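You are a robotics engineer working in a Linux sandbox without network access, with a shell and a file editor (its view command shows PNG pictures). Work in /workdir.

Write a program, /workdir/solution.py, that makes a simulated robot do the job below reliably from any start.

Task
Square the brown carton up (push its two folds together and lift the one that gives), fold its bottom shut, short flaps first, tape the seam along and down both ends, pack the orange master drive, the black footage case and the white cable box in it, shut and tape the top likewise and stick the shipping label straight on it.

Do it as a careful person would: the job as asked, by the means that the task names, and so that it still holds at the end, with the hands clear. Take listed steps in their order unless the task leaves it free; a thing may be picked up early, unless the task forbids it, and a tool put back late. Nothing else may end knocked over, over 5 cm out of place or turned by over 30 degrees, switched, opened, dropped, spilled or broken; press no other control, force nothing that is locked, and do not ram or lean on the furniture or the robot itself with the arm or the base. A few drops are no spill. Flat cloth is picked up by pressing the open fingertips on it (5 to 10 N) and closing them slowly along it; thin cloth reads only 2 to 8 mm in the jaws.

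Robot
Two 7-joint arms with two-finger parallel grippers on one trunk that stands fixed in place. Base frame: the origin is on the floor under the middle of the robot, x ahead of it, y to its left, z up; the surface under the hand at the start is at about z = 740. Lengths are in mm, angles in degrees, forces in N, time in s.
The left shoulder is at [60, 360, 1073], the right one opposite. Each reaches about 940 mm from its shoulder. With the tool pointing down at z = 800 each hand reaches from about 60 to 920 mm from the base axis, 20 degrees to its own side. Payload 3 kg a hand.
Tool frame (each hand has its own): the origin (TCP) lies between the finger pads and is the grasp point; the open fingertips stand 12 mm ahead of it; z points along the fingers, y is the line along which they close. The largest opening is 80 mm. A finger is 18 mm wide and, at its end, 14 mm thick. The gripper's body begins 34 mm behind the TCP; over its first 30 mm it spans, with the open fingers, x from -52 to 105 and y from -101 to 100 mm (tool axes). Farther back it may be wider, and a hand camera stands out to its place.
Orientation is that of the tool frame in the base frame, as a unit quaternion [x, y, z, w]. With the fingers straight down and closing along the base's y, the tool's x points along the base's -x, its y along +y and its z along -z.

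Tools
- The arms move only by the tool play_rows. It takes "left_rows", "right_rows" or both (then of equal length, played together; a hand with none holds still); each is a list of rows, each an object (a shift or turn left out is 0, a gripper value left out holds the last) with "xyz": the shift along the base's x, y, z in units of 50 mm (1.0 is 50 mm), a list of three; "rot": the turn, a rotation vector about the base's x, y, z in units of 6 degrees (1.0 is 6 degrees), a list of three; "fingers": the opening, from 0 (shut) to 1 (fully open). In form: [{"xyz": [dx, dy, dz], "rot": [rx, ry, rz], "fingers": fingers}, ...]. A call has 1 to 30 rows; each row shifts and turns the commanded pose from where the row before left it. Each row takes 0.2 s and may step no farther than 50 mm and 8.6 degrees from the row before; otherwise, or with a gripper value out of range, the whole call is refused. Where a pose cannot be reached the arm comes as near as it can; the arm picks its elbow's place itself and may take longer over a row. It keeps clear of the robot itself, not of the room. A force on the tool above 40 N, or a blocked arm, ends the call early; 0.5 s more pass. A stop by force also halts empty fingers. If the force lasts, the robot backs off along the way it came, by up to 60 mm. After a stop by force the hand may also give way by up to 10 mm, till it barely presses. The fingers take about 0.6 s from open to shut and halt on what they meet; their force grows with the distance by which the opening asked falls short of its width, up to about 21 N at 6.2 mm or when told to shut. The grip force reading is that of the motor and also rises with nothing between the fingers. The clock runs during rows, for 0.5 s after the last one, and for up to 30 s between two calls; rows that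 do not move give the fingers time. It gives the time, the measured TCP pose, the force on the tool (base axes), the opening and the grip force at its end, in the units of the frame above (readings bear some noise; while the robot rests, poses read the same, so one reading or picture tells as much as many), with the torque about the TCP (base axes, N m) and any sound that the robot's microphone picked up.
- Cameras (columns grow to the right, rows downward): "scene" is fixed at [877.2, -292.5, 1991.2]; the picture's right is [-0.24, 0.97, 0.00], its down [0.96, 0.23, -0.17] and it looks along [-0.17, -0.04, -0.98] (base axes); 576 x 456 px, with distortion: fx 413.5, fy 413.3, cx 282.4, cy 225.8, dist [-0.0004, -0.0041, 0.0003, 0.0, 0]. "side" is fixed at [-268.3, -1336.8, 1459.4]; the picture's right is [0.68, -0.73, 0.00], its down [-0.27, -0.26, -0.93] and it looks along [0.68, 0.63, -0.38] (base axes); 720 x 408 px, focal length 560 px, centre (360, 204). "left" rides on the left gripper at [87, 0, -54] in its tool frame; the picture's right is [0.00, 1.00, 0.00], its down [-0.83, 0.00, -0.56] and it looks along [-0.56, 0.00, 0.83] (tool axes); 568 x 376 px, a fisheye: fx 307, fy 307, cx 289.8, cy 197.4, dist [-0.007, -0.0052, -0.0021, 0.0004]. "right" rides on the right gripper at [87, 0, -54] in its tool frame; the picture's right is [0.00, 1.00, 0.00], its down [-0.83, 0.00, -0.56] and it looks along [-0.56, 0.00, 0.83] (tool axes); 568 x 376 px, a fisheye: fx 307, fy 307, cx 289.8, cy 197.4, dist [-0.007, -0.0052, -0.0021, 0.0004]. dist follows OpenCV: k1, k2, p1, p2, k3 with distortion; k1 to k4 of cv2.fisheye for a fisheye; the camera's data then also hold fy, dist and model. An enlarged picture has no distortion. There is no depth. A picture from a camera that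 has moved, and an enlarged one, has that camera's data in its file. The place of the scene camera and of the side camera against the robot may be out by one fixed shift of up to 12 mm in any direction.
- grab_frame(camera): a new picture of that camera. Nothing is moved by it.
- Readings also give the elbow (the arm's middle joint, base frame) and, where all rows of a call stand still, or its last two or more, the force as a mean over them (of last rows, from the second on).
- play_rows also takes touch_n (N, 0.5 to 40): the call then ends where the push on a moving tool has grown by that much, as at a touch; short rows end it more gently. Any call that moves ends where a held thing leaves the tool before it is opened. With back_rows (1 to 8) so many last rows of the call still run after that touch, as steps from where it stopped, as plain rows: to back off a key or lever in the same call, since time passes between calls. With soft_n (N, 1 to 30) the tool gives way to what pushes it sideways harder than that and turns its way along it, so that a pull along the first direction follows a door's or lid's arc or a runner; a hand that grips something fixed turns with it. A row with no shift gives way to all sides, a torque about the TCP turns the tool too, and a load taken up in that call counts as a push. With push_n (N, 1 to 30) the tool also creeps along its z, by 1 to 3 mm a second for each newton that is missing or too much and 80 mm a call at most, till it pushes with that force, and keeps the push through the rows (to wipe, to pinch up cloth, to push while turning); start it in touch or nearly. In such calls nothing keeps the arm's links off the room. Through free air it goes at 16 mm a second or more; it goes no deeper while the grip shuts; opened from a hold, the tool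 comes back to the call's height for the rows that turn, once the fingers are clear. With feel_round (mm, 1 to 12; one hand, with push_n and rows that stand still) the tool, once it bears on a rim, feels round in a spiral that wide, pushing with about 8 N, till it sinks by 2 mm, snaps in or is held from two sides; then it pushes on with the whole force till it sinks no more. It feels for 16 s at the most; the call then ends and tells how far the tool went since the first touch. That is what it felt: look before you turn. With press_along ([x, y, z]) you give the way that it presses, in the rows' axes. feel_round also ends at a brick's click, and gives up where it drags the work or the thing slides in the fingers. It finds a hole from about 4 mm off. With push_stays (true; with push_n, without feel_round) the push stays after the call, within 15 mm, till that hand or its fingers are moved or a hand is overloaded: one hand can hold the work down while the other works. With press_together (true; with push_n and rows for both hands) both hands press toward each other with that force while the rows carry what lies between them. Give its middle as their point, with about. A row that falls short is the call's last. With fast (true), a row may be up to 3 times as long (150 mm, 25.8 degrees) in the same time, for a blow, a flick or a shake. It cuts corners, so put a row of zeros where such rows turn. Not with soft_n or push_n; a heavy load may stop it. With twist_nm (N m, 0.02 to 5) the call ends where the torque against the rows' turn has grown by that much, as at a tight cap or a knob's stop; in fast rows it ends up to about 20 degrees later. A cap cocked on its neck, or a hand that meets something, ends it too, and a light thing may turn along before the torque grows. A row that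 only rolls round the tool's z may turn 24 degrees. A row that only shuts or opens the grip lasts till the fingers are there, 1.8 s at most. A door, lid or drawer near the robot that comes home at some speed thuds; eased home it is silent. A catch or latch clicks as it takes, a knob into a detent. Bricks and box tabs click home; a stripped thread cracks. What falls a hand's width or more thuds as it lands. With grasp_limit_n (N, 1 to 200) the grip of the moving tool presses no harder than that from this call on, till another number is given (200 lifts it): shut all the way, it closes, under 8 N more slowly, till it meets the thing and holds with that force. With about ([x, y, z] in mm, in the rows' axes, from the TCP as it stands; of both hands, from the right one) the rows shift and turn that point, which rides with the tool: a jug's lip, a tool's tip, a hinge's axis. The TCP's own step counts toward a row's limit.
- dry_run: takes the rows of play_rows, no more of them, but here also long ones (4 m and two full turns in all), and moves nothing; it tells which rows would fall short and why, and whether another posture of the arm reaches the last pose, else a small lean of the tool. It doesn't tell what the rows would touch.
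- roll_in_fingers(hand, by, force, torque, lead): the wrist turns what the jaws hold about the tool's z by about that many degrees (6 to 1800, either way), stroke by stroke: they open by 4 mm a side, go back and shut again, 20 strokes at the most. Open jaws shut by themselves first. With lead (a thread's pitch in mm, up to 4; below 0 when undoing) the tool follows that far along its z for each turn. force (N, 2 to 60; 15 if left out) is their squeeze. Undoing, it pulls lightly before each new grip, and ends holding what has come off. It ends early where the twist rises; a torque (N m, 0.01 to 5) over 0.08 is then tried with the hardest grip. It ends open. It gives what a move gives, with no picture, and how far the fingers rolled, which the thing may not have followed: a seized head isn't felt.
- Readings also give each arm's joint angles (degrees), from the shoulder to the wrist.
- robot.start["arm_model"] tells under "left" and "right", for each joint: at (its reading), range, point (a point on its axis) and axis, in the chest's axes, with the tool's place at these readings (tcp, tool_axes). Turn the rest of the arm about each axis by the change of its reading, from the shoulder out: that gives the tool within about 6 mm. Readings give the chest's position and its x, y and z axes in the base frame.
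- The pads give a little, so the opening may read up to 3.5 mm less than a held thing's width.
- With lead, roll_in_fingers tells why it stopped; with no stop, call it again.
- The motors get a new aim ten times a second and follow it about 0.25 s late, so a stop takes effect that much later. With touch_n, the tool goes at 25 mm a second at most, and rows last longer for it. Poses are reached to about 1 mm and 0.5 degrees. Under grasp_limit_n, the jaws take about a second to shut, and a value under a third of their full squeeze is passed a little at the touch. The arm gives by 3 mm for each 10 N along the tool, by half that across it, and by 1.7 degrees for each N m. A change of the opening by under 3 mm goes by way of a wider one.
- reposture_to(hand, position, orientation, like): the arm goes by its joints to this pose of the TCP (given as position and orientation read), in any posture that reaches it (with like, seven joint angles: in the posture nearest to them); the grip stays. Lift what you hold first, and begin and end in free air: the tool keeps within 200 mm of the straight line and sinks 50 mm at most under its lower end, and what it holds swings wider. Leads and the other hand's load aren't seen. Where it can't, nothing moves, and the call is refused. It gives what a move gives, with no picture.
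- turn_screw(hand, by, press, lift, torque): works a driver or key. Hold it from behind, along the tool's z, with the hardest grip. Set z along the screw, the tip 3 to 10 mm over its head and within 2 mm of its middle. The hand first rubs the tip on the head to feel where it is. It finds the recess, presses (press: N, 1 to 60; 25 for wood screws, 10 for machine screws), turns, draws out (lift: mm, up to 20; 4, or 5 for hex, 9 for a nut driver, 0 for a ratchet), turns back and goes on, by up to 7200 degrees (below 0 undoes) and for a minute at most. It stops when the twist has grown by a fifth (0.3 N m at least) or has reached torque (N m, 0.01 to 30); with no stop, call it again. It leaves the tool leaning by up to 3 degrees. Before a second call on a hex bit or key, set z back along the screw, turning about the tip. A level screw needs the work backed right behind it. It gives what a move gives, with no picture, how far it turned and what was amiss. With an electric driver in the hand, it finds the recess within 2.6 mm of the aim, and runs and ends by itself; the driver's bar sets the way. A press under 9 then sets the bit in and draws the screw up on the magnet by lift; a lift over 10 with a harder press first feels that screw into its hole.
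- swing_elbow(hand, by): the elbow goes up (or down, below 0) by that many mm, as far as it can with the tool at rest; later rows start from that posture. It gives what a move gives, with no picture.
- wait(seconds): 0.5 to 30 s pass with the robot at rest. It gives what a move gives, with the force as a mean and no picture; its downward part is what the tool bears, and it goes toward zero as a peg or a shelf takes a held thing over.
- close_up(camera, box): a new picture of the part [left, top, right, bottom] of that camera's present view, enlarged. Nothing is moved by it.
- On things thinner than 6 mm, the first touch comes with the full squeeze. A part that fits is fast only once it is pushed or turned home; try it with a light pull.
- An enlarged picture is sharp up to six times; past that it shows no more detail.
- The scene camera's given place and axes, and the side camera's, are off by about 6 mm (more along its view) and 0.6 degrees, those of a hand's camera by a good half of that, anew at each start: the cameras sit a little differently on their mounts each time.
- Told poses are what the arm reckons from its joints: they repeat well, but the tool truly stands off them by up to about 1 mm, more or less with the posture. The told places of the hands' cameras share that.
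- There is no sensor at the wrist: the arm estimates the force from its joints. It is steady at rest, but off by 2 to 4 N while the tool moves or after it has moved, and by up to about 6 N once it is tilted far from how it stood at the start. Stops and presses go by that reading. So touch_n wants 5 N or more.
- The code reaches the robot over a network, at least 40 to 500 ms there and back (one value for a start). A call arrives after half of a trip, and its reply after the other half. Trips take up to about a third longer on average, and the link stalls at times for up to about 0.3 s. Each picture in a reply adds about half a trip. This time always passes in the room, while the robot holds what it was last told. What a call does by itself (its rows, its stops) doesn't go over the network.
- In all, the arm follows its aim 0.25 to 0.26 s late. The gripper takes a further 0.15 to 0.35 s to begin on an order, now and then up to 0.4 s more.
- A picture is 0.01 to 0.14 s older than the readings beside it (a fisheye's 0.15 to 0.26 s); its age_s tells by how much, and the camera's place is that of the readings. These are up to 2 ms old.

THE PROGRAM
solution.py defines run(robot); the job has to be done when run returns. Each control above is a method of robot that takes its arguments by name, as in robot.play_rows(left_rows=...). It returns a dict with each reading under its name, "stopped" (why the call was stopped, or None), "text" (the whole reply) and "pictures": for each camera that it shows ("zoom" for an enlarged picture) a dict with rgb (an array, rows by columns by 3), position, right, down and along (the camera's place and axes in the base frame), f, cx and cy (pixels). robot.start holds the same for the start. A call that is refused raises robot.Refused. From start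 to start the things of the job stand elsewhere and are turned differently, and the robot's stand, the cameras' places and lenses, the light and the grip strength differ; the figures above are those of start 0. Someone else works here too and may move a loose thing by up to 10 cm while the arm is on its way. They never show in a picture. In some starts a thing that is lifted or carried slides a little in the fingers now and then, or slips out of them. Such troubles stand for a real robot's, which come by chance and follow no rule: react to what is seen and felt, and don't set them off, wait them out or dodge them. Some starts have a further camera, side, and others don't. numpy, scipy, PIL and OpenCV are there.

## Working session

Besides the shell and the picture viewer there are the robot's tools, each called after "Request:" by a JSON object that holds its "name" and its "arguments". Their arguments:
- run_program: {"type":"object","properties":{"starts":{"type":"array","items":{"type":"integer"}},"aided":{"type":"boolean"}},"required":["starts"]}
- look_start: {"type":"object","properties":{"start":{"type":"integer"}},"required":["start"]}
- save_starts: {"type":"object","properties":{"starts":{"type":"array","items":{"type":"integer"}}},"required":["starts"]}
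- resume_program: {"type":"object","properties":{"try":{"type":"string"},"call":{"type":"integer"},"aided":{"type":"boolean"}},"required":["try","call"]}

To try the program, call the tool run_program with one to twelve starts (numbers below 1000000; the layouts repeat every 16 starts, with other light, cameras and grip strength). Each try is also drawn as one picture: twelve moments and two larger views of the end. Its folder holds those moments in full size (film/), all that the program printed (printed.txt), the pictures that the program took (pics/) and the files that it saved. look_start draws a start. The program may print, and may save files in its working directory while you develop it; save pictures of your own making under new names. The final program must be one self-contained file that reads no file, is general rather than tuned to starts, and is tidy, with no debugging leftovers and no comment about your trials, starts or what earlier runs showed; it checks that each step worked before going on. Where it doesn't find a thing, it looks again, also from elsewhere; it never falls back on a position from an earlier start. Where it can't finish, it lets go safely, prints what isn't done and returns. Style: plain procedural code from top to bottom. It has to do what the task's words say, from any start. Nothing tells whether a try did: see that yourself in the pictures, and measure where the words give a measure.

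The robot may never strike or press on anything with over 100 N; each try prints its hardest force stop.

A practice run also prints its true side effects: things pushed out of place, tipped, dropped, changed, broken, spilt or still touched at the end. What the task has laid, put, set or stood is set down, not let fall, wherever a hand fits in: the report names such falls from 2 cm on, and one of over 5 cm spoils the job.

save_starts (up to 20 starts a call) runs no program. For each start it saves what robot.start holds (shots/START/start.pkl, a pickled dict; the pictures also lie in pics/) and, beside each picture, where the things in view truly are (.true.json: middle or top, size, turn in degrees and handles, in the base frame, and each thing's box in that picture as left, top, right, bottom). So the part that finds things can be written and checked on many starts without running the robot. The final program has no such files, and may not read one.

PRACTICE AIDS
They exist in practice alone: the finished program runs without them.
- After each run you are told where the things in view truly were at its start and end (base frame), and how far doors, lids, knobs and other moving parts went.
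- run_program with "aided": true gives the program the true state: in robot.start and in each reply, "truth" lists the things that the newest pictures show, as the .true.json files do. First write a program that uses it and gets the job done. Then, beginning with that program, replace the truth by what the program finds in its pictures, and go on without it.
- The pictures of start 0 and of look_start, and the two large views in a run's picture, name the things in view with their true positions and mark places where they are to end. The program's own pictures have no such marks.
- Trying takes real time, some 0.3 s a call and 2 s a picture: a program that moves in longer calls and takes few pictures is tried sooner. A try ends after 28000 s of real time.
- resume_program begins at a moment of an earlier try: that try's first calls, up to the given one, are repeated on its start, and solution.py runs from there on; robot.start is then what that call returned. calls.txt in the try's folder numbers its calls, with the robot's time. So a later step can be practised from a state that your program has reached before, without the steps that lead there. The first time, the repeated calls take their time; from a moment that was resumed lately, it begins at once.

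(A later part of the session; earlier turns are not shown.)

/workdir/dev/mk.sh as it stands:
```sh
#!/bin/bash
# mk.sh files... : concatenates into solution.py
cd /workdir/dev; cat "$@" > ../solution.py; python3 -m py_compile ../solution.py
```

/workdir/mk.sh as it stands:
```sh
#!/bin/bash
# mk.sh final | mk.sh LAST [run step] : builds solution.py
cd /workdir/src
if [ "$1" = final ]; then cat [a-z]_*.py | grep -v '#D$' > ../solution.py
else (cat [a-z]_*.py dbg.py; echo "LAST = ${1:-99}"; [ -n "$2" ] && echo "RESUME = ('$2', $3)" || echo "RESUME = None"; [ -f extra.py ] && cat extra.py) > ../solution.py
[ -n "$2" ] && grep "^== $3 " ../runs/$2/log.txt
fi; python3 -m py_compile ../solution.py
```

View /workdir/pics/m.png

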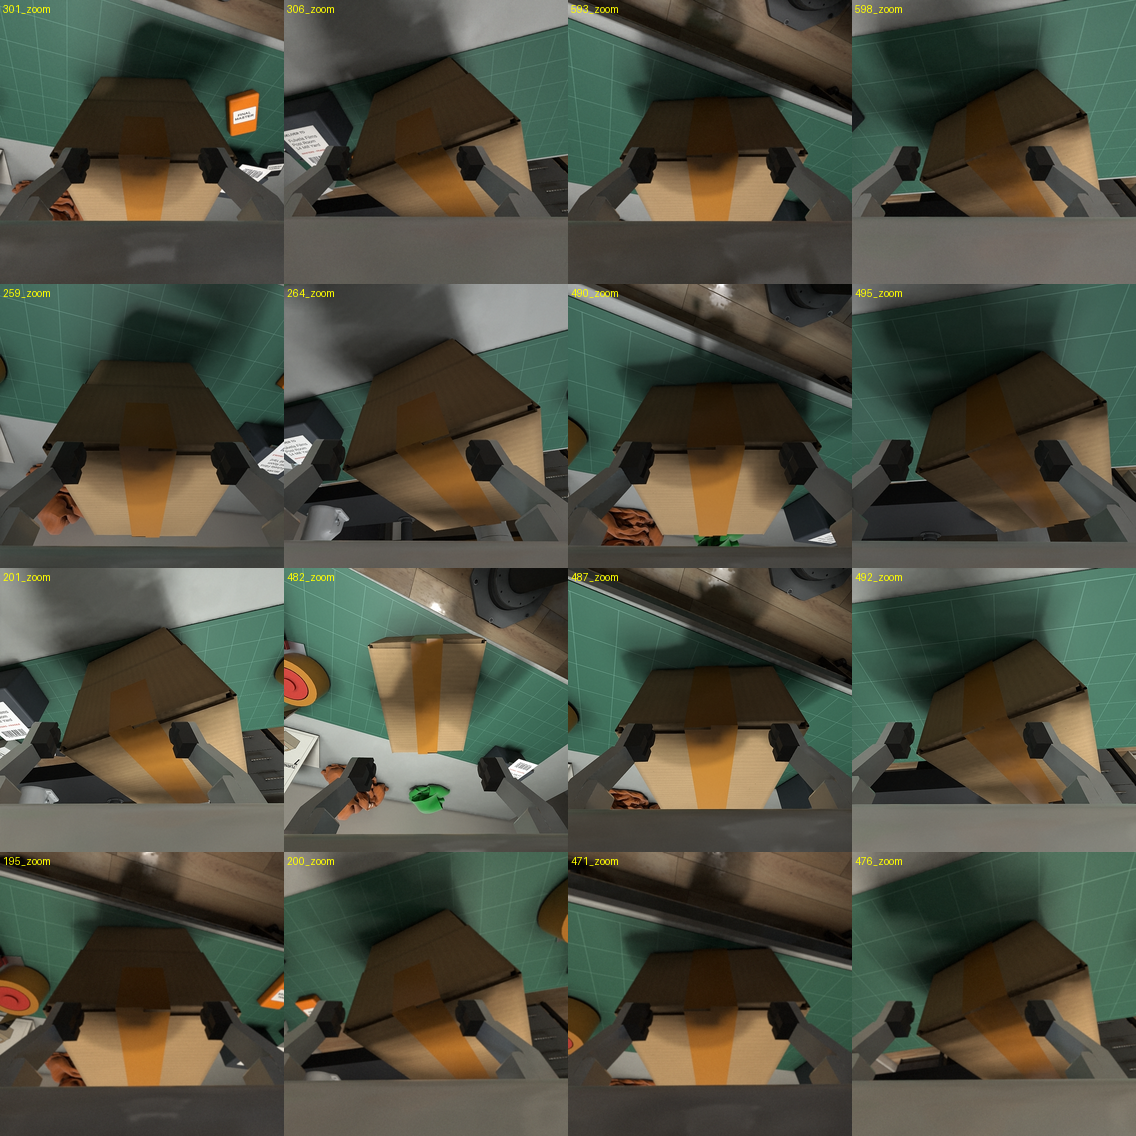

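```bash
cd /workdir && ./mk.sh final && python3 tools/unused.py; rm -rf src_083; cp -r src src_083; cp solution.py dev/final_083.py; diff solution.py dev/final_076.py; wc solution.py; grep -n -i "truth\|dbg\|note(\|open(\|pickle\|imwrite\|trial\|DETAIL" solution.py; awk 'length>130' solution.py | wc -l
```

```text
undefined set()
1285c1285
<     downward = dict(push_n=14, press_along=[0, 0, -1])
---
>     downward = dict(push_n=10, press_along=[0, 0, -1])
 1679 10267 79137 solution.py
372:    """The fine detail of a level square round the spot, a millimetre a pixel."""
453:    def misfit(trial, blurred, offset):
454:        return -outline_contrast(view, blurred, [at(trial, part) for part in shape(*trial[3:])], offset, creases)
0
```

Request:
{"name": "run_program", "arguments": {"starts": [193,194,195,196,197,198,199,200,201,202,203,204]}}

```text
start 193: the program ran to its end; ended at 1308 s after 525 calls; force stops 0; side effects: none; picture: runs/083_start193/film.png
truly, at the start (base frame, mm): brown carton middle [495.0, -250.0, 746.0], turned -14.0 degrees; orange master drive middle [476.0, -9.0, 755.0], turned -83.0 degrees; brown carton inside top [485.0, -293.0, 832.0], turned -14.0 degrees; black footage case middle [528.0, 154.0, 756.0], turned -98.0 degrees; white cable box middle [438.0, 287.0, 756.0], turned 83.0 degrees; shipping label middle [585.0, 40.0, 819.0], turned -90.0 degrees; brown carton back bottom flap middle [638.0, -382.0, 756.0], turned to 0.0 degrees (shut 90.0, open 0.0); brown carton front bottom flap middle [473.0, -341.0, 746.0], turned to 0.0 degrees (shut 90.0, open 0.0); brown carton left bottom flap middle [440.0, -329.0, 753.0], turned to 0.0 degrees (shut 90.0, open 0.0); brown carton right bottom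 flap middle [673.0, -386.0, 749.0], turned to -0.0 degrees (shut 90.0, open 0.0); brown carton back wall middle [660.0, -291.0, 756.0], turned to 178.0 degrees (shut 90.0, open 0.0); green packing mat middle [495.0, -270.0, 742.0], turned -90.0 degrees; brown carton left wall middle [461.0, -242.0, 753.0], turned to 2.0 degrees (shut 90.0, open 0.0); label feeder middle [611.0, 40.0, 781.0], turned -90.0 degrees; red tape gun middle [504.0, -616.0, 773.0], turned 10.0 degrees; brown carton back top flap middle [683.0, -200.0, 756.0], turned to 0.0 degrees (shut 90.0, open 0.0)
truly, at the end (base frame, mm): brown carton middle [556.0, -367.0, 796.0], turned 180.0 degrees; orange master drive middle [557.0, -291.0, 758.0], turned -180.0 degrees; brown carton inside top [557.0, -280.0, 752.0], turned 180.0 degrees; black footage case middle [557.0, -292.0, 781.0], turned 180.0 degrees; white cable box middle [557.0, -293.0, 809.0], turned 0.0 degrees; shipping label middle [553.0, -239.0, 849.0], turned -90.0 degrees
truly, parts that move: brown carton back bottom flap turns from 90 (shut) to 0 (open) degrees: 0 at the start, 0 to 90.4 on the way, 90 at the end; brown carton front bottom flap turns from 90 (shut) to 0 (open) degrees: 0 at the start, -0.4 to 90.4 on the way, 90 at the end; brown carton left bottom flap turns from 90 (shut) to 0 (open) degrees: 0 at the start, 0 to 162.4 on the way, 89.7 at the end; brown carton right bottom flap turns from 90 (shut) to 0 (open) degrees: -0 at the start, -0.1 to 162.7 on the way, 89.7 at the end; brown carton back wall turns from 90 (shut) to 0 (open) degrees: 178 at the start, 45.7 to 178 on the way, 92.2 at the end; brown carton left wall turns from 90 (shut) to 0 (open) degrees: 2 at the start, 2 to 134.3 on the way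, 87.8 at the end; brown carton back top flap turns from 90 (shut) to 0 (open) degrees: 0 at the start, -0.2 to 90.3 on the way, 90.1 at the end; brown carton left top flap turns from 90 (shut) to 0 (open) degrees: 0 at the start, 0 to 161.6 on the way, 92.7 at the end
Done: the carton is packed, taped and labelled.

start 194: the program ran to its end; ended at 1112 s after 441 calls; force stops 0; side effects: none; picture: runs/083_start194/film.png
truly, at the start (base frame, mm): brown carton middle [580.0, -185.0, 746.0], turned -90.0 degrees; orange master drive middle [479.0, 10.0, 755.0], turned -115.0 degrees; brown carton inside top [535.0, -185.0, 832.0], turned -90.0 degrees; black footage case middle [448.0, 135.0, 756.0], turned 100.0 degrees; white cable box middle [568.0, 217.0, 759.0], turned 79.0 degrees; shipping label middle [685.0, 40.0, 819.0], turned -90.0 degrees; brown carton front bottom flap middle [486.0, -185.0, 746.0], turned to 0.0 degrees (shut 90.0, open 0.0); brown carton left bottom flap middle [490.0, -150.0, 753.0], turned to 0.0 degrees (shut 90.0, open 0.0); brown carton back bottom flap middle [486.0, -355.0, 756.0], turned to 0.0 degrees (shut 90.0, open 0.0); brown carton left wall middle [580.0, -150.0, 753.0], turned to 2.0 degrees (shut 90.0, open 0.0); green packing mat middle [595.0, -270.0, 742.0], turned -90.0 degrees; brown carton back wall middle [580.0, -355.0, 756.0], turned to 178.0 degrees (shut 90.0, open 0.0); brown carton right bottom flap middle [490.0, -390.0, 749.0], turned to -0.0 degrees (shut 90.0, open 0.0); brown carton right wall middle [580.0, -390.0, 749.0], turned to 2.0 degrees (shut 90.0, open 0.0); brown carton front top flap middle [674.0, -185.0, 746.0], turned to 0.0 degrees (shut 90.0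, open 0.0); brown carton left top flap middle [670.0, -150.0, 753.0], turned to 0.0 degrees (shut 90.0, open 0.0)
truly, at the end (base frame, mm): brown carton middle [594.0, -366.0, 796.0], turned -159.0 degrees; orange master drive middle [566.0, -299.0, 758.0], turned -158.0 degrees; brown carton inside top [563.0, -285.0, 752.0], turned -159.0 degrees; black footage case middle [566.0, -296.0, 781.0], turned 21.0 degrees; white cable box middle [565.0, -298.0, 809.0], turned 21.0 degrees; shipping label middle [542.0, -245.0, 849.0], turned -69.0 degrees
truly, parts that move: brown carton front bottom flap turns from 90 (shut) to 0 (open) degrees: 0 at the start, -0.5 to 90.3 on the way, 90 at the end; brown carton left bottom flap turns from 90 (shut) to 0 (open) degrees: 0 at the start, 0 to 163.5 on the way, 89.7 at the end; brown carton back bottom flap turns from 90 (shut) to 0 (open) degrees: 0 at the start, 0 to 90.3 on the way, 90 at the end; brown carton left wall turns from 90 (shut) to 0 (open) degrees: 2 at the start, 2 to 132.7 on the way, 87.8 at the end; brown carton back wall turns from 90 (shut) to 0 (open) degrees: 178 at the start, 47.3 to 178 on the way, 92.2 at the end; brown carton right bottom flap turns from 90 (shut) to 0 (open) degrees: -0 at the start, -0 to 164.4 on the way, 89.7 at the end; brown carton right wall turns from 90 (shut) to 0 (open) degrees: 2 at the start, 2 to 132.7 on the way, 87.8 at the end; brown carton front top flap turns from 90 (shut) to 0 (open) degrees: 0 at the start, -0.3 to 90.4 on the way, 90.2 at the end
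Done: the carton is packed, taped and labelled.

start 195: the program ran to its end; ended at 1286 s after 590 calls; force stops 0; side effects: none; picture: runs/083_start195/film.png
truly, at the start (base frame, mm): brown carton middle [492.0, -159.0, 746.0], turned -11.0 degrees; orange master drive middle [450.0, 100.0, 755.0], turned -88.0 degrees; brown carton inside top [484.0, -203.0, 832.0], turned -11.0 degrees; black footage case middle [576.0, 404.0, 752.0], turned 28.0 degrees; white cable box middle [407.0, 177.0, 760.0], turned -81.0 degrees; shipping label middle [635.0, 140.0, 819.0], turned -90.0 degrees; label feeder middle [661.0, 140.0, 781.0], turned -90.0 degrees; brown carton left bottom flap middle [441.0, -241.0, 753.0], turned to 0.0 degrees (shut 90.0, open 0.0); brown carton front bottom flap middle [475.0, -251.0, 746.0], turned to 0.0 degrees (shut 90.0, open 0.0); brown carton left wall middle [458.0, -152.0, 753.0], turned to 2.0 degrees (shut 90.0, open 0.0); green packing mat middle [545.0, -170.0, 742.0], turned -90.0 degrees; brown carton left top flap middle [474.0, -64.0, 753.0], turned to 0.0 degrees (shut 90.0, open 0.0); brown carton back bottom flap middle [642.0, -283.0, 756.0], turned to 0.0 degrees (shut 90.0, open 0.0); brown carton front top flap middle [510.0, -67.0, 746.0], turned to 0.0 degrees (shut 90.0, open 0.0); brown carton back wall middle [659.0, -190.0, 756.0], turned to 178.0 degrees (shut 90.0, open 0.0); brown carton right bottom flap middle [677.0, -285.0, 749.0], turned to -0.0 degrees (shut 90.0, open 0.0)
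truly, at the end (base frame, mm): brown carton middle [592.0, -368.0, 796.0], turned 180.0 degrees; orange master drive middle [589.0, -294.0, 758.0], turned 179.0 degrees; brown carton inside top [592.0, -281.0, 752.0], turned 180.0 degrees; black footage case middle [589.0, -296.0, 781.0], turned 0.0 degrees; white cable box middle [588.0, -293.0, 809.0], turned 180.0 degrees; shipping label middle [590.0, -240.0, 849.0], turned -90.0 degrees
truly, parts that move: brown carton left bottom flap turns from 90 (shut) to 0 (open) degrees: 0 at the start, 0 to 165.3 on the way, 89.7 at the end; brown carton front bottom flap turns from 90 (shut) to 0 (open) degrees: 0 at the start, 0 to 90.3 on the way, 90 at the end; brown carton left wall turns from 90 (shut) to 0 (open) degrees: 2 at the start, 2 to 133.8 on the way, 87.8 at the end; brown carton left top flap turns from 90 (shut) to 0 (open) degrees: 0 at the start, 0 to 164.7 on the way, 91.1 at the end; brown carton back bottom flap turns from 90 (shut) to 0 (open) degrees: 0 at the start, 0 to 90.3 on the way, 90 at the end; brown carton front top flap turns from 90 (shut) to 0 (open) degrees: 0 at the start, -0.9 to 90.3 on the way, 90.1 at the end; brown carton back wall turns from 90 (shut) to 0 (open) degrees: 178 at the start, 46.2 to 178 on the way, 92.2 at the end; brown carton right bottom flap turns from 90 (shut) to 0 (open) degrees: -0 at the start, -0.1 to 164.8 on the way, 89.7 at the end
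An attempt to tape the bottom failed: the tape does not run along the seam and down both ends
Done: the carton is packed, taped and labelled.

start 196: the program ran to its end; ended at 1211 s after 471 calls; force stops 0; side effects: none; picture: runs/083_start196/film.png
truly, at the start (base frame, mm): brown carton middle [656.0, -181.0, 746.0], turned -90.0 degrees; orange master drive middle [583.0, 24.0, 755.0], turned 96.0 degrees; brown carton inside top [611.0, -181.0, 832.0], turned -90.0 degrees; black footage case middle [567.0, 122.0, 756.0], turned -46.0 degrees; white cable box middle [644.0, 314.0, 758.0], turned 171.0 degrees; shipping label middle [785.0, 90.0, 819.0], turned -90.0 degrees; brown carton back wall middle [656.0, -351.0, 756.0], turned to 178.0 degrees (shut 90.0, open 0.0); brown carton back bottom flap middle [562.0, -351.0, 756.0], turned to 0.0 degrees (shut 90.0, open 0.0); brown carton right bottom flap middle [566.0, -386.0, 749.0], turned to -0.0 degrees (shut 90.0, open 0.0); brown carton right wall middle [656.0, -386.0, 749.0], turned to 2.0 degrees (shut 90.0, open 0.0); green packing mat middle [695.0, -220.0, 742.0], turned -90.0 degrees; brown carton front bottom flap middle [562.0, -181.0, 746.0], turned to 0.0 degrees (shut 90.0, open 0.0); brown carton back top flap middle [749.0, -351.0, 756.0], turned to 0.0 degrees (shut 90.0, open 0.0); brown carton left bottom flap middle [566.0, -146.0, 753.0], turned to 0.0 degrees (shut 90.0, open 0.0); brown carton left wall middle [656.0, -146.0, 753.0], turned to 2.0 degrees (shut 90.0, open 0.0); brown carton front top flap middle [750.0, -181.0, 746.0], turned to 0.0 degrees (shut 90.0, open 0.0)
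truly, at the end (base frame, mm): brown carton middle [631.0, -345.0, 796.0], turned -170.0 degrees; orange master drive middle [614.0, -273.0, 758.0], turned 10.0 degrees; brown carton inside top [616.0, -259.0, 752.0], turned -170.0 degrees; black footage case middle [616.0, -273.0, 781.0], turned 9.0 degrees; white cable box middle [616.0, -272.0, 809.0], turned -170.0 degrees; shipping label middle [603.0, -217.0, 849.0], turned -79.0 degrees
truly, parts that move: brown carton back wall turns from 90 (shut) to 0 (open) degrees: 178 at the start, 47.2 to 178 on the way, 92.2 at the end; brown carton back bottom flap turns from 90 (shut) to 0 (open) degrees: 0 at the start, 0 to 90.4 on the way, 90 at the end; brown carton right bottom flap turns from 90 (shut) to 0 (open) degrees: -0 at the start, -0 to 163.9 on the way, 89.7 at the end; brown carton right wall turns from 90 (shut) to 0 (open) degrees: 2 at the start, 2 to 132.8 on the way, 87.8 at the end; brown carton front bottom flap turns from 90 (shut) to 0 (open) degrees: 0 at the start, -0.1 to 90.4 on the way, 90 at the end; brown carton back top flap turns from 90 (shut) to 0 (open) degrees: 0 at the start, 0 to 90.3 on the way, 90.1 at the end; brown carton left bottom flap turns from 90 (shut) to 0 (open) degrees: 0 at the start, 0 to 164.5 on the way, 89.7 at the end; brown carton left wall turns from 90 (shut) to 0 (open) degrees: 2 at the start, 2 to 132.8 on the way, 87.8 at the end
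Done: the carton is packed, taped and labelled.

start 197: the program ran to its end; ended at 1031 s after 479 calls; force stops 0; side effects: none; picture: runs/083_start197/film.png
truly, at the start (base frame, mm): brown carton middle [530.0, -135.0, 746.0], turned -90.0 degrees; orange master drive middle [577.0, 264.0, 755.0], turned 50.0 degrees; brown carton inside top [485.0, -135.0, 832.0], turned -90.0 degrees; black footage case middle [445.0, 135.0, 756.0], turned -93.0 degrees; white cable box middle [432.0, 239.0, 760.0], turned -86.0 degrees; shipping label middle [635.0, 90.0, 819.0], turned -90.0 degrees; brown carton back wall middle [530.0, -305.0, 756.0], turned to 178.0 degrees (shut 90.0, open 0.0); green packing mat middle [545.0, -220.0, 742.0], turned -90.0 degrees; brown carton right wall middle [530.0, -340.0, 749.0], turned to 2.0 degrees (shut 90.0, open 0.0); brown carton back bottom flap middle [436.0, -305.0, 756.0], turned to 0.0 degrees (shut 90.0, open 0.0); brown carton back top flap middle [624.0, -305.0, 756.0], turned to 0.0 degrees (shut 90.0, open 0.0); brown carton right bottom flap middle [440.0, -340.0, 749.0], turned to -0.0 degrees (shut 90.0, open 0.0); brown carton right top flap middle [620.0, -340.0, 749.0], turned to -0.0 degrees (shut 90.0, open 0.0); brown carton left wall middle [530.0, -100.0, 753.0], turned to 2.0 degrees (shut 90.0, open 0.0); brown carton front bottom flap middle [436.0, -135.0, 746.0], turned to 0.0 degrees (shut 90.0, open 0.0); brown carton front top flap middle [624.0, -135.0, 746.0], turned to 0.0 degrees (shut 90.0, open 0.0)
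truly, at the end (base frame, mm): brown carton middle [594.0, -367.0, 796.0], turned 180.0 degrees; orange master drive middle [592.0, -293.0, 758.0], turned -1.0 degrees; brown carton inside top [594.0, -280.0, 752.0], turned 180.0 degrees; black footage case middle [592.0, -294.0, 781.0], turned -180.0 degrees; white cable box middle [593.0, -293.0, 809.0], turned -180.0 degrees; shipping label middle [595.0, -238.0, 849.0], turned -90.0 degrees
truly, parts that move: brown carton back wall turns from 90 (shut) to 0 (open) degrees: 178 at the start, 46.3 to 178 on the way, 92.2 at the end; brown carton right wall turns from 90 (shut) to 0 (open) degrees: 2 at the start, 2 to 133.7 on the way, 87.8 at the end; brown carton back bottom flap turns from 90 (shut) to 0 (open) degrees: 0 at the start, 0 to 90.3 on the way, 90 at the end; brown carton back top flap turns from 90 (shut) to 0 (open) degrees: 0 at the start, 0 to 90.4 on the way, 90.2 at the end; brown carton right bottom flap turns from 90 (shut) to 0 (open) degrees: -0 at the start, -0 to 162.7 on the way, 89.7 at the end; brown carton right top flap turns from 90 (shut) to 0 (open) degrees: -0 at the start, -0 to 161.7 on the way, 93.4 at the end; brown carton left wall turns from 90 (shut) to 0 (open) degrees: 2 at the start, 2 to 133.7 on the way, 87.8 at the end; brown carton front bottom flap turns from 90 (shut) to 0 (open) degrees: 0 at the start, -0.3 to 90.4 on the way, 90 at the end
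An attempt to tape the bottom failed: stopped in row 8 (right hand): the held thing left the tool; the commanded pose is now the measured one
Done: the carton is packed, taped and labelled.

start 198: the program ran to its end; ended at 1234 s after 560 calls; force stops 0; side effects: none; picture: runs/083_start198/film.png
truly, at the start (base frame, mm): brown carton middle [622.0, -134.0, 746.0], turned -91.0 degrees; orange master drive middle [555.0, 31.0, 755.0], turned 92.0 degrees; brown carton inside top [577.0, -134.0, 832.0], turned -91.0 degrees; black footage case middle [681.0, 229.0, 756.0], turned 10.0 degrees; white cable box middle [571.0, 170.0, 760.0], turned 35.0 degrees; shipping label middle [730.0, 89.0, 819.0], turned -91.0 degrees; brown carton back wall middle [620.0, -304.0, 756.0], turned to 178.0 degrees (shut 90.0, open 0.0); brown carton back bottom flap middle [526.0, -303.0, 756.0], turned to 0.0 degrees (shut 90.0, open 0.0); brown carton right bottom flap middle [529.0, -338.0, 749.0], turned to -0.0 degrees (shut 90.0, open 0.0); brown carton right wall middle [619.0, -340.0, 749.0], turned to 2.0 degrees (shut 90.0, open 0.0); green packing mat middle [636.0, -220.0, 742.0], turned -91.0 degrees; brown carton back top flap middle [713.0, -306.0, 756.0], turned to 0.0 degrees (shut 90.0, open 0.0); brown carton front bottom flap middle [528.0, -133.0, 746.0], turned to 0.0 degrees (shut 90.0, open 0.0); label feeder middle [756.0, 89.0, 781.0], turned -91.0 degrees; brown carton left bottom flap middle [532.0, -98.0, 753.0], turned to 0.0 degrees (shut 90.0, open 0.0); brown carton left wall middle [622.0, -99.0, 753.0], turned to 2.0 degrees (shut 90.0, open 0.0)
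truly, at the end (base frame, mm): brown carton middle [617.0, -354.0, 796.0], turned -165.0 degrees; orange master drive middle [595.0, -283.0, 758.0], turned 14.0 degrees; brown carton inside top [594.0, -270.0, 752.0], turned -165.0 degrees; black footage case middle [595.0, -283.0, 781.0], turned 15.0 degrees; white cable box middle [595.0, -282.0, 809.0], turned 15.0 degrees; shipping label middle [579.0, -231.0, 849.0], turned -75.0 degrees
truly, parts that move: brown carton back wall turns from 90 (shut) to 0 (open) degrees: 178 at the start, 47.7 to 178 on the way, 92.2 at the end; brown carton back bottom flap turns from 90 (shut) to 0 (open) degrees: 0 at the start, 0 to 90.3 on the way, 90 at the end; brown carton right bottom flap turns from 90 (shut) to 0 (open) degrees: -0 at the start, -0 to 162.9 on the way, 89.7 at the end; brown carton right wall turns from 90 (shut) to 0 (open) degrees: 2 at the start, 2 to 132.3 on the way, 87.8 at the end; brown carton back top flap turns from 90 (shut) to 0 (open) degrees: 0 at the start, 0 to 90.4 on the way, 90.1 at the end; brown carton front bottom flap turns from 90 (shut) to 0 (open) degrees: 0 at the start, -0.4 to 90.4 on the way, 90 at the end; brown carton left bottom flap turns from 90 (shut) to 0 (open) degrees: 0 at the start, 0 to 163.5 on the way, 89.7 at the end; brown carton left wall turns from 90 (shut) to 0 (open) degrees: 2 at the start, 2 to 132.3 on the way, 87.8 at the end
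An attempt to tape the bottom failed: stopped in row 9 (right hand): the held thing left the tool; the commanded pose is now the measured one
An attempt to pack the orange master drive failed: the orange master drive is not where it was found
Done: the carton is packed, taped and labelled.

start 199: the program ran to its end; ended at 1112 s after 495 calls; force stops 0; side effects: none; picture: runs/083_start199/film.png
truly, at the start (base frame, mm): brown carton middle [530.0, -235.0, 746.0], turned -90.0 degrees; orange master drive middle [450.0, -50.0, 755.0], turned -88.0 degrees; brown carton inside top [485.0, -235.0, 832.0], turned -90.0 degrees; black footage case middle [478.0, 216.0, 752.0], turned -116.0 degrees; white cable box middle [441.0, 42.0, 760.0], turned -112.0 degrees; shipping label middle [635.0, -10.0, 819.0], turned -90.0 degrees; label feeder middle [661.0, -10.0, 781.0], turned -90.0 degrees; brown carton back wall middle [530.0, -405.0, 756.0], turned to 178.0 degrees (shut 90.0, open 0.0); green packing mat middle [545.0, -320.0, 742.0], turned -90.0 degrees; brown carton back bottom flap middle [436.0, -405.0, 756.0], turned to 0.0 degrees (shut 90.0, open 0.0); brown carton back top flap middle [624.0, -405.0, 756.0], turned to 0.0 degrees (shut 90.0, open 0.0); brown carton right wall middle [530.0, -440.0, 749.0], turned to 2.0 degrees (shut 90.0, open 0.0); brown carton left wall middle [530.0, -200.0, 753.0], turned to 2.0 degrees (shut 90.0, open 0.0); brown carton front bottom flap middle [436.0, -235.0, 746.0], turned to 0.0 degrees (shut 90.0, open 0.0); brown carton right bottom flap middle [440.0, -440.0, 749.0], turned to -0.0 degrees (shut 90.0, open 0.0); brown carton front top flap middle [624.0, -235.0, 746.0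], turned to 0.0 degrees (shut 90.0, open 0.0)
truly, at the end (base frame, mm): brown carton middle [591.0, -382.0, 796.0], turned 179.0 degrees; orange master drive middle [590.0, -307.0, 758.0], turned 179.0 degrees; brown carton inside top [592.0, -295.0, 752.0], turned 179.0 degrees; black footage case middle [589.0, -306.0, 781.0], turned 179.0 degrees; white cable box middle [588.0, -306.0, 809.0], turned 179.0 degrees; shipping label middle [589.0, -251.0, 849.0], turned -90.0 degrees
truly, parts that move: brown carton back wall turns from 90 (shut) to 0 (open) degrees: 178 at the start, 47.4 to 178 on the way, 92.2 at the end; brown carton back bottom flap turns from 90 (shut) to 0 (open) degrees: 0 at the start, 0 to 90.3 on the way, 90 at the end; brown carton back top flap turns from 90 (shut) to 0 (open) degrees: 0 at the start, -0.4 to 90.3 on the way, 90.1 at the end; brown carton right wall turns from 90 (shut) to 0 (open) degrees: 2 at the start, 2 to 132.6 on the way, 87.8 at the end; brown carton left wall turns from 90 (shut) to 0 (open) degrees: 2 at the start, 2 to 132.6 on the way, 87.8 at the end; brown carton front bottom flap turns from 90 (shut) to 0 (open) degrees: 0 at the start, -0.3 to 90.3 on the way, 90 at the end; brown carton right bottom flap turns from 90 (shut) to 0 (open) degrees: -0 at the start, -0 to 162.7 on the way, 89.7 at the end; brown carton front top flap turns from 90 (shut) to 0 (open) degrees: 0 at the start, -0.7 to 90.3 on the way, 90.1 at the end
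Done: the carton is packed, taped and labelled.

start 200: the program ran to its end; ended at 857 s after 414 calls; force stops 0; side effects: footage case on the floor; footage case was dropped, not set down; black footage case was let fall 72 cm into its place; picture: runs/083_start200/film.png
truly, at the start (base frame, mm): brown carton middle [580.0, -85.0, 746.0], turned -90.0 degrees; orange master drive middle [551.0, 86.0, 755.0], turned -73.0 degrees; brown carton inside top [535.0, -85.0, 832.0], turned -90.0 degrees; black footage case middle [429.0, 150.0, 756.0], turned 177.0 degrees; white cable box middle [518.0, 364.0, 758.0], turned -146.0 degrees; shipping label middle [685.0, 140.0, 819.0], turned -90.0 degrees; brown carton back wall middle [580.0, -255.0, 756.0], turned to 178.0 degrees (shut 90.0, open 0.0); brown carton right wall middle [580.0, -290.0, 749.0], turned to 2.0 degrees (shut 90.0, open 0.0); brown carton back top flap middle [674.0, -255.0, 756.0], turned to 0.0 degrees (shut 90.0, open 0.0); brown carton back bottom flap middle [486.0, -255.0, 756.0], turned to 0.0 degrees (shut 90.0, open 0.0); brown carton right top flap middle [670.0, -290.0, 749.0], turned to -0.0 degrees (shut 90.0, open 0.0); brown carton right bottom flap middle [490.0, -290.0, 749.0], turned to -0.0 degrees (shut 90.0, open 0.0); green packing mat middle [595.0, -170.0, 742.0], turned -90.0 degrees; brown carton front top flap middle [674.0, -85.0, 746.0], turned to 0.0 degrees (shut 90.0, open 0.0); brown carton front bottom flap middle [486.0, -85.0, 746.0], turned to 0.0 degrees (shut 90.0, open 0.0); brown carton left wall middle [580.0, -50.0, 753.0], turned to 2.0 degrees (shut 90.0, open 0.0)
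truly, at the end (base frame, mm): brown carton middle [620.0, -238.0, 796.0], turned -148.0 degrees; orange master drive middle [580.0, -176.0, 759.0], turned -149.0 degrees; brown carton inside top [574.0, -164.0, 752.0], turned -148.0 degrees; black footage case middle [309.0, 73.0, 12.0], turned -98.0 degrees; white cable box middle [518.0, 364.0, 758.0], turned -146.0 degrees; shipping label middle [685.0, 140.0, 819.0], turned -90.0 degrees
truly, parts that move: brown carton back wall turns from 90 (shut) to 0 (open) degrees: 178 at the start, 47.9 to 178 on the way, 92.2 at the end; brown carton right wall turns from 90 (shut) to 0 (open) degrees: 2 at the start, 2 to 132.1 on the way, 87.8 at the end; brown carton back top flap turns from 90 (shut) to 0 (open) degrees: 0 at the start, 0 to 2.4 on the way, 0.8 at the end; brown carton back bottom flap turns from 90 (shut) to 0 (open) degrees: 0 at the start, 0 to 90.3 on the way, 90 at the end; brown carton right top flap turns from 90 (shut) to 0 (open) degrees: -0 at the start, -0 to 0.2 on the way, 0.2 at the end; brown carton right bottom flap turns from 90 (shut) to 0 (open) degrees: -0 at the start, -0 to 163 on the way, 89.9 at the end; brown carton front top flap turns from 90 (shut) to 0 (open) degrees: 0 at the start, -0.5 to 1.1 on the way, -0.5 at the end; brown carton front bottom flap turns from 90 (shut) to 0 (open) degrees: 0 at the start, -0.4 to 90.3 on the way, 90.2 at the end
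An attempt to pack the black footage case failed: stopped in row 7 (left hand): the held thing left the tool; the commanded pose is now the measured one
An attempt to pack the black footage case failed: stopped in row 13 (left hand): the held thing left the tool; the commanded pose is now the measured one
An attempt to pack the black footage case failed: left hand out of reach, approached as far as the arm can
An attempt to pack the black footage case failed: left hand out of reach, approached as far as the arm can
An attempt to pack the black footage case failed: left hand out of reach, approached as far as the arm can
An attempt to pack the black footage case failed: left hand out of reach, approached as far as the arm can
Not done: pack the black footage case; pack the white cable box; fold the top shut; tape the top; stick the label on

start 201: the program ran to its end; ended at 1213 s after 563 calls; force stops 0; side effects: none; picture: runs/083_start201/film.png
truly, at the start (base frame, mm): brown carton middle [610.0, -265.0, 746.0], turned -51.0 degrees; orange master drive middle [420.0, -108.0, 755.0], turned 125.0 degrees; brown carton inside top [575.0, -294.0, 832.0], turned -51.0 degrees; black footage case middle [624.0, 120.0, 756.0], turned 117.0 degrees; white cable box middle [403.0, 155.0, 760.0], turned -160.0 degrees; shipping label middle [635.0, -10.0, 819.0], turned -90.0 degrees; label feeder middle [661.0, -10.0, 781.0], turned -90.0 degrees; brown carton left bottom flap middle [518.0, -295.0, 753.0], turned to 0.0 degrees (shut 90.0, open 0.0); brown carton front bottom flap middle [537.0, -325.0, 746.0], turned to 0.0 degrees (shut 90.0, open 0.0); green packing mat middle [545.0, -320.0, 742.0], turned -90.0 degrees; brown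 carton left wall middle [588.0, -238.0, 753.0], turned to 2.0 degrees (shut 90.0, open 0.0); brown carton back bottom flap middle [645.0, -456.0, 756.0], turned to 0.0 degrees (shut 90.0, open 0.0); brown carton left top flap middle [657.0, -181.0, 753.0], turned to 0.0 degrees (shut 90.0, open 0.0); brown carton right bottom flap middle [670.0, -481.0, 749.0], turned to -0.0 degrees (shut 90.0, open 0.0)
truly, at the end (base frame, mm): brown carton middle [595.0, -383.0, 796.0], turned 180.0 degrees; orange master drive middle [593.0, -309.0, 758.0], turned 180.0 degrees; brown carton inside top [595.0, -296.0, 752.0], turned 180.0 degrees; black footage case middle [593.0, -308.0, 781.0], turned -1.0 degrees; white cable box middle [593.0, -307.0, 809.0], turned 179.0 degrees; shipping label middle [593.0, -254.0, 849.0], turned -90.0 degrees
truly, parts that move: brown carton left bottom flap turns from 90 (shut) to 0 (open) degrees: 0 at the start, 0 to 164.6 on the way, 89.7 at the end; brown carton front bottom flap turns from 90 (shut) to 0 (open) degrees: 0 at the start, -0.2 to 90.4 on the way, 90 at the end; brown carton left wall turns from 90 (shut) to 0 (open) degrees: 2 at the start, 2 to 132.7 on the way, 87.8 at the end; brown carton back bottom flap turns from 90 (shut) to 0 (open) degrees: 0 at the start, 0 to 90.3 on the way, 90 at the end; brown carton left top flap turns from 90 (shut) to 0 (open) degrees: 0 at the start, 0 to 161.8 on the way, 90 at the end; brown carton right bottom flap turns from 90 (shut) to 0 (open) degrees: -0 at the start, -0 to 162.3 on the way, 89.7 at the end; brown carton back wall turns from 90 (shut) to 0 (open) degrees: 178 at the start, 47.3 to 178 on the way, 92.2 at the end; brown carton back top flap turns from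 90 (shut) to 0 (open) degrees: 0 at the start, 0 to 90.3 on the way, 90.2 at the end
An attempt to pack the black footage case failed: stopped in row 8 (left hand): the held thing left the tool; the commanded pose is now the measured one
Done: the carton is packed, taped and labelled.

start 202: the program ran to its end; ended at 1080 s after 474 calls; force stops 0; side effects: none; picture: runs/083_start202/film.png
truly, at the start (base frame, mm): brown carton middle [573.0, -72.0, 746.0], turned -90.0 degrees; orange master drive middle [647.0, 309.0, 755.0], turned -77.0 degrees; brown carton inside top [529.0, -71.0, 832.0], turned -90.0 degrees; black footage case middle [522.0, 105.0, 756.0], turned -113.0 degrees; white cable box middle [448.0, 305.0, 760.0], turned -24.0 degrees; shipping label middle [679.0, 153.0, 819.0], turned -90.0 degrees; label feeder middle [705.0, 152.0, 781.0], turned -90.0 degrees; brown carton back bottom flap middle [478.0, -241.0, 756.0], turned to 0.0 degrees (shut 90.0, open 0.0); brown carton back wall middle [572.0, -242.0, 756.0], turned to 178.0 degrees (shut 90.0, open 0.0); brown carton right bottom flap middle [482.0, -276.0, 749.0], turned to -0.0 degrees (shut 90.0, open 0.0); brown carton right wall middle [572.0, -277.0, 749.0], turned to 2.0 degrees (shut 90.0, open 0.0); green packing mat middle [588.0, -157.0, 742.0], turned -90.0 degrees; brown carton back top flap middle [666.0, -242.0, 756.0], turned to 0.0 degrees (shut 90.0, open 0.0); brown carton front bottom flap middle [479.0, -71.0, 746.0], turned to 0.0 degrees (shut 90.0, open 0.0); brown carton right top flap middle [662.0, -277.0, 749.0], turned to -0.0 degrees (shut 90.0, open 0.0); brown carton left bottom flap middle [483.0, -36.0, 753.0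], turned to 0.0 degrees (shut 90.0, open 0.0)
truly, at the end (base frame, mm): brown carton middle [586.0, -369.0, 796.0], turned -158.0 degrees; orange master drive middle [556.0, -300.0, 758.0], turned -158.0 degrees; brown carton inside top [554.0, -288.0, 752.0], turned -158.0 degrees; black footage case middle [557.0, -300.0, 781.0], turned -158.0 degrees; white cable box middle [557.0, -300.0, 809.0], turned 21.0 degrees; shipping label middle [536.0, -251.0, 849.0], turned -68.0 degrees
truly, parts that move: brown carton back bottom flap turns from 90 (shut) to 0 (open) degrees: 0 at the start, 0 to 90.3 on the way, 90 at the end; brown carton back wall turns from 90 (shut) to 0 (open) degrees: 178 at the start, 46.4 to 178 on the way, 92.2 at the end; brown carton right bottom flap turns from 90 (shut) to 0 (open) degrees: -0 at the start, -0 to 162.5 on the way, 89.7 at the end; brown carton right wall turns from 90 (shut) to 0 (open) degrees: 2 at the start, 2 to 133.6 on the way, 87.8 at the end; brown carton back top flap turns from 90 (shut) to 0 (open) degrees: 0 at the start, 0 to 90.3 on the way, 90.1 at the end; brown carton front bottom flap turns from 90 (shut) to 0 (open) degrees: 0 at the start, -0.2 to 90.4 on the way, 90 at the end; brown carton right top flap turns from 90 (shut) to 0 (open) degrees: -0 at the start, -0 to 161.9 on the way, 91.6 at the end; brown carton left bottom flap turns from 90 (shut) to 0 (open) degrees: 0 at the start, 0 to 162.2 on the way, 89.7 at the end
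Done: the carton is packed, taped and labelled.

start 203: the program ran to its end; ended at 976 s after 482 calls; force stops 0; side effects: none; picture: runs/083_start203/film.png
truly, at the start (base frame, mm): brown carton middle [530.0, -219.0, 746.0], turned -90.0 degrees; orange master drive middle [420.0, 216.0, 751.0], turned -93.0 degrees; brown carton inside top [486.0, -219.0, 832.0], turned -90.0 degrees; black footage case middle [410.0, 25.0, 756.0], turned 140.0 degrees; white cable box middle [531.0, 87.0, 760.0], turned 120.0 degrees; shipping label middle [636.0, 5.0, 819.0], turned -90.0 degrees; brown carton left wall middle [531.0, -184.0, 753.0], turned to 2.0 degrees (shut 90.0, open 0.0); green packing mat middle [545.0, -304.0, 742.0], turned -90.0 degrees; brown carton front bottom flap middle [437.0, -219.0, 746.0], turned to 0.0 degrees (shut 90.0, open 0.0); brown carton left bottom flap middle [441.0, -184.0, 753.0], turned to 0.0 degrees (shut 90.0, open 0.0); brown carton back wall middle [530.0, -389.0, 756.0], turned to 178.0 degrees (shut 90.0, open 0.0); brown carton front top flap middle [624.0, -220.0, 746.0], turned to 0.0 degrees (shut 90.0, open 0.0); brown carton left top flap middle [620.0, -185.0, 753.0], turned to 0.0 degrees (shut 90.0, open 0.0); brown carton back bottom flap middle [436.0, -389.0, 756.0], turned to 0.0 degrees (shut 90.0, open 0.0); brown carton back top flap middle [624.0, -390.0, 756.0], turned to 0.0 degrees (shut 90.0, open 0.0); brown carton right wall middle [530.0, -424.0, 749.0], turned to 2.0 degrees (shut 90.0, open 0.0)
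truly, at the end (base frame, mm): brown carton middle [558.0, -294.0, 796.0], turned -148.0 degrees; orange master drive middle [519.0, -233.0, 759.0], turned -148.0 degrees; brown carton inside top [512.0, -220.0, 752.0], turned -148.0 degrees; black footage case middle [516.0, -232.0, 782.0], turned -148.0 degrees; white cable box middle [485.0, 41.0, 760.0], turned 119.0 degrees; shipping label middle [636.0, 5.0, 819.0], turned -90.0 degrees
truly, parts that move: brown carton left wall turns from 90 (shut) to 0 (open) degrees: 2 at the start, 2 to 133.6 on the way, 87.8 at the end; brown carton front bottom flap turns from 90 (shut) to 0 (open) degrees: 0 at the start, -0.4 to 90.4 on the way, 90.1 at the end; brown carton left bottom flap turns from 90 (shut) to 0 (open) degrees: 0 at the start, 0 to 161.7 on the way, 90.1 at the end; brown carton back wall turns from 90 (shut) to 0 (open) degrees: 178 at the start, 46.4 to 178 on the way, 92.2 at the end; brown carton front top flap turns from 90 (shut) to 0 (open) degrees: 0 at the start, -0.1 to 1.1 on the way, -0.1 at the end; brown carton left top flap turns from 90 (shut) to 0 (open) degrees: 0 at the start, 0 to 0 on the way, 0 at the end; brown carton back bottom flap turns from 90 (shut) to 0 (open) degrees: 0 at the start, 0 to 90.4 on the way, 90 at the end; brown carton back top flap turns from 90 (shut) to 0 (open) degrees: 0 at the start, 0 to 2.8 on the way, 0.7 at the end
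An attempt to pack the orange master drive failed: stopped in row 7 (left hand): the held thing left the tool; the commanded pose is now the measured one
An attempt to pack the white cable box failed: the white cable box is not where it was found
An attempt to pack the white cable box failed: the carton was moved meanwhile
An attempt to pack the white cable box failed: the carton was moved meanwhile
An attempt to pack the white cable box failed: the carton was moved meanwhile
An attempt to pack the white cable box failed: stopped in row 11 (left hand): the held thing left the tool; the commanded pose is now the measured one
An attempt to pack the white cable box failed: the carton was moved meanwhile
Not done: pack the white cable box; fold the top shut; tape the top; stick the label on

start 204: the program ran to its end; ended at 717 s after 360 calls; force stops 0; side effects: none; picture: runs/083_start204/film.png
truly, at the start (base frame, mm): brown carton middle [524.0, -184.0, 746.0], turned -89.0 degrees; orange master drive middle [402.0, 207.0, 755.0], turned 103.0 degrees; brown carton inside top [480.0, -184.0, 832.0], turned -89.0 degrees; black footage case middle [546.0, 74.0, 756.0], turned -176.0 degrees; white cable box middle [525.0, 248.0, 758.0], turned -147.0 degrees; shipping label middle [627.0, 42.0, 819.0], turned -89.0 degrees; brown carton back bottom flap middle [432.0, -355.0, 756.0], turned to 0.0 degrees (shut 90.0, open 0.0); brown carton back wall middle [526.0, -354.0, 756.0], turned to 178.0 degrees (shut 90.0, open 0.0); brown carton right bottom flap middle [436.0, -390.0, 749.0], turned to -0.0 degrees (shut 90.0, open 0.0); green packing mat middle [540.0, -268.0, 742.0], turned -89.0 degrees; brown carton right wall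 middle [526.0, -389.0, 749.0], turned to 2.0 degrees (shut 90.0, open 0.0); brown carton front bottom flap middle [430.0, -185.0, 746.0], turned to 0.0 degrees (shut 90.0, open 0.0); brown carton left bottom flap middle [434.0, -150.0, 753.0], turned to 0.0 degrees (shut 90.0, open 0.0); label feeder middle [653.0, 43.0, 781.0], turned -89.0 degrees; brown carton left wall middle [524.0, -149.0, 753.0], turned to 2.0 degrees (shut 90.0, open 0.0); brown carton back top flap middle [620.0, -353.0, 756.0], turned to 0.0 degrees (shut 90.0, open 0.0)
truly, at the end (base frame, mm): brown carton middle [634.0, -366.0, 880.0], turned 24.0 degrees; orange master drive middle [402.0, 207.0, 755.0], turned 103.0 degrees; brown carton inside top [598.0, -287.0, 925.0], turned 24.0 degrees; black footage case middle [546.0, 74.0, 756.0], turned -176.0 degrees; white cable box middle [525.0, 248.0, 758.0], turned -147.0 degrees; shipping label middle [627.0, 42.0, 819.0], turned -89.0 degrees
truly, parts that move: brown carton back bottom flap turns from 90 (shut) to 0 (open) degrees: 0 at the start, 0 to 90.3 on the way, 90.1 at the end; brown carton back wall turns from 90 (shut) to 0 (open) degrees: 178 at the start, 47.3 to 178 on the way, 92.3 at the end; brown carton right bottom flap turns from 90 (shut) to 0 (open) degrees: -0 at the start, -0 to 161.6 on the way, 90.5 at the end; brown carton right wall turns from 90 (shut) to 0 (open) degrees: 2 at the start, 2 to 132.7 on the way, 87.7 at the end; brown carton front bottom flap turns from 90 (shut) to 0 (open) degrees: 0 at the start, -0.2 to 90.3 on the way, 90.2 at the end; brown carton left bottom flap turns from 90 (shut) to 0 (open) degrees: 0 at the start, 0 to 163.3 on the way, 90.1 at the end; brown carton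 left wall turns from 90 (shut) to 0 (open) degrees: 2 at the start, 2 to 132.7 on the way, 87.7 at the end; brown carton back top flap turns from 90 (shut) to 0 (open) degrees: 0 at the start, 0 to 1.4 on the way, 1.2 at the end
An attempt to tape the bottom failed: the tape does not run along the seam and down both ends
An attempt to tape the bottom failed: right hand out of reach, approached as far as the arm can
An attempt to tape the bottom failed: right hand out of reach, approached as far as the arm can
An attempt to tape the bottom failed: right hand out of reach, approached as far as the arm can
An attempt to tape the bottom failed: right hand out of reach, approached as far as the arm can
An attempt to tape the bottom failed: right hand out of reach, approached as far as the arm can
Not done: tape the bottom; turn the carton over; pack the orange master drive; pack the black footage case; pack the white cable box; fold the top shut; tape the top; stick the label on
```

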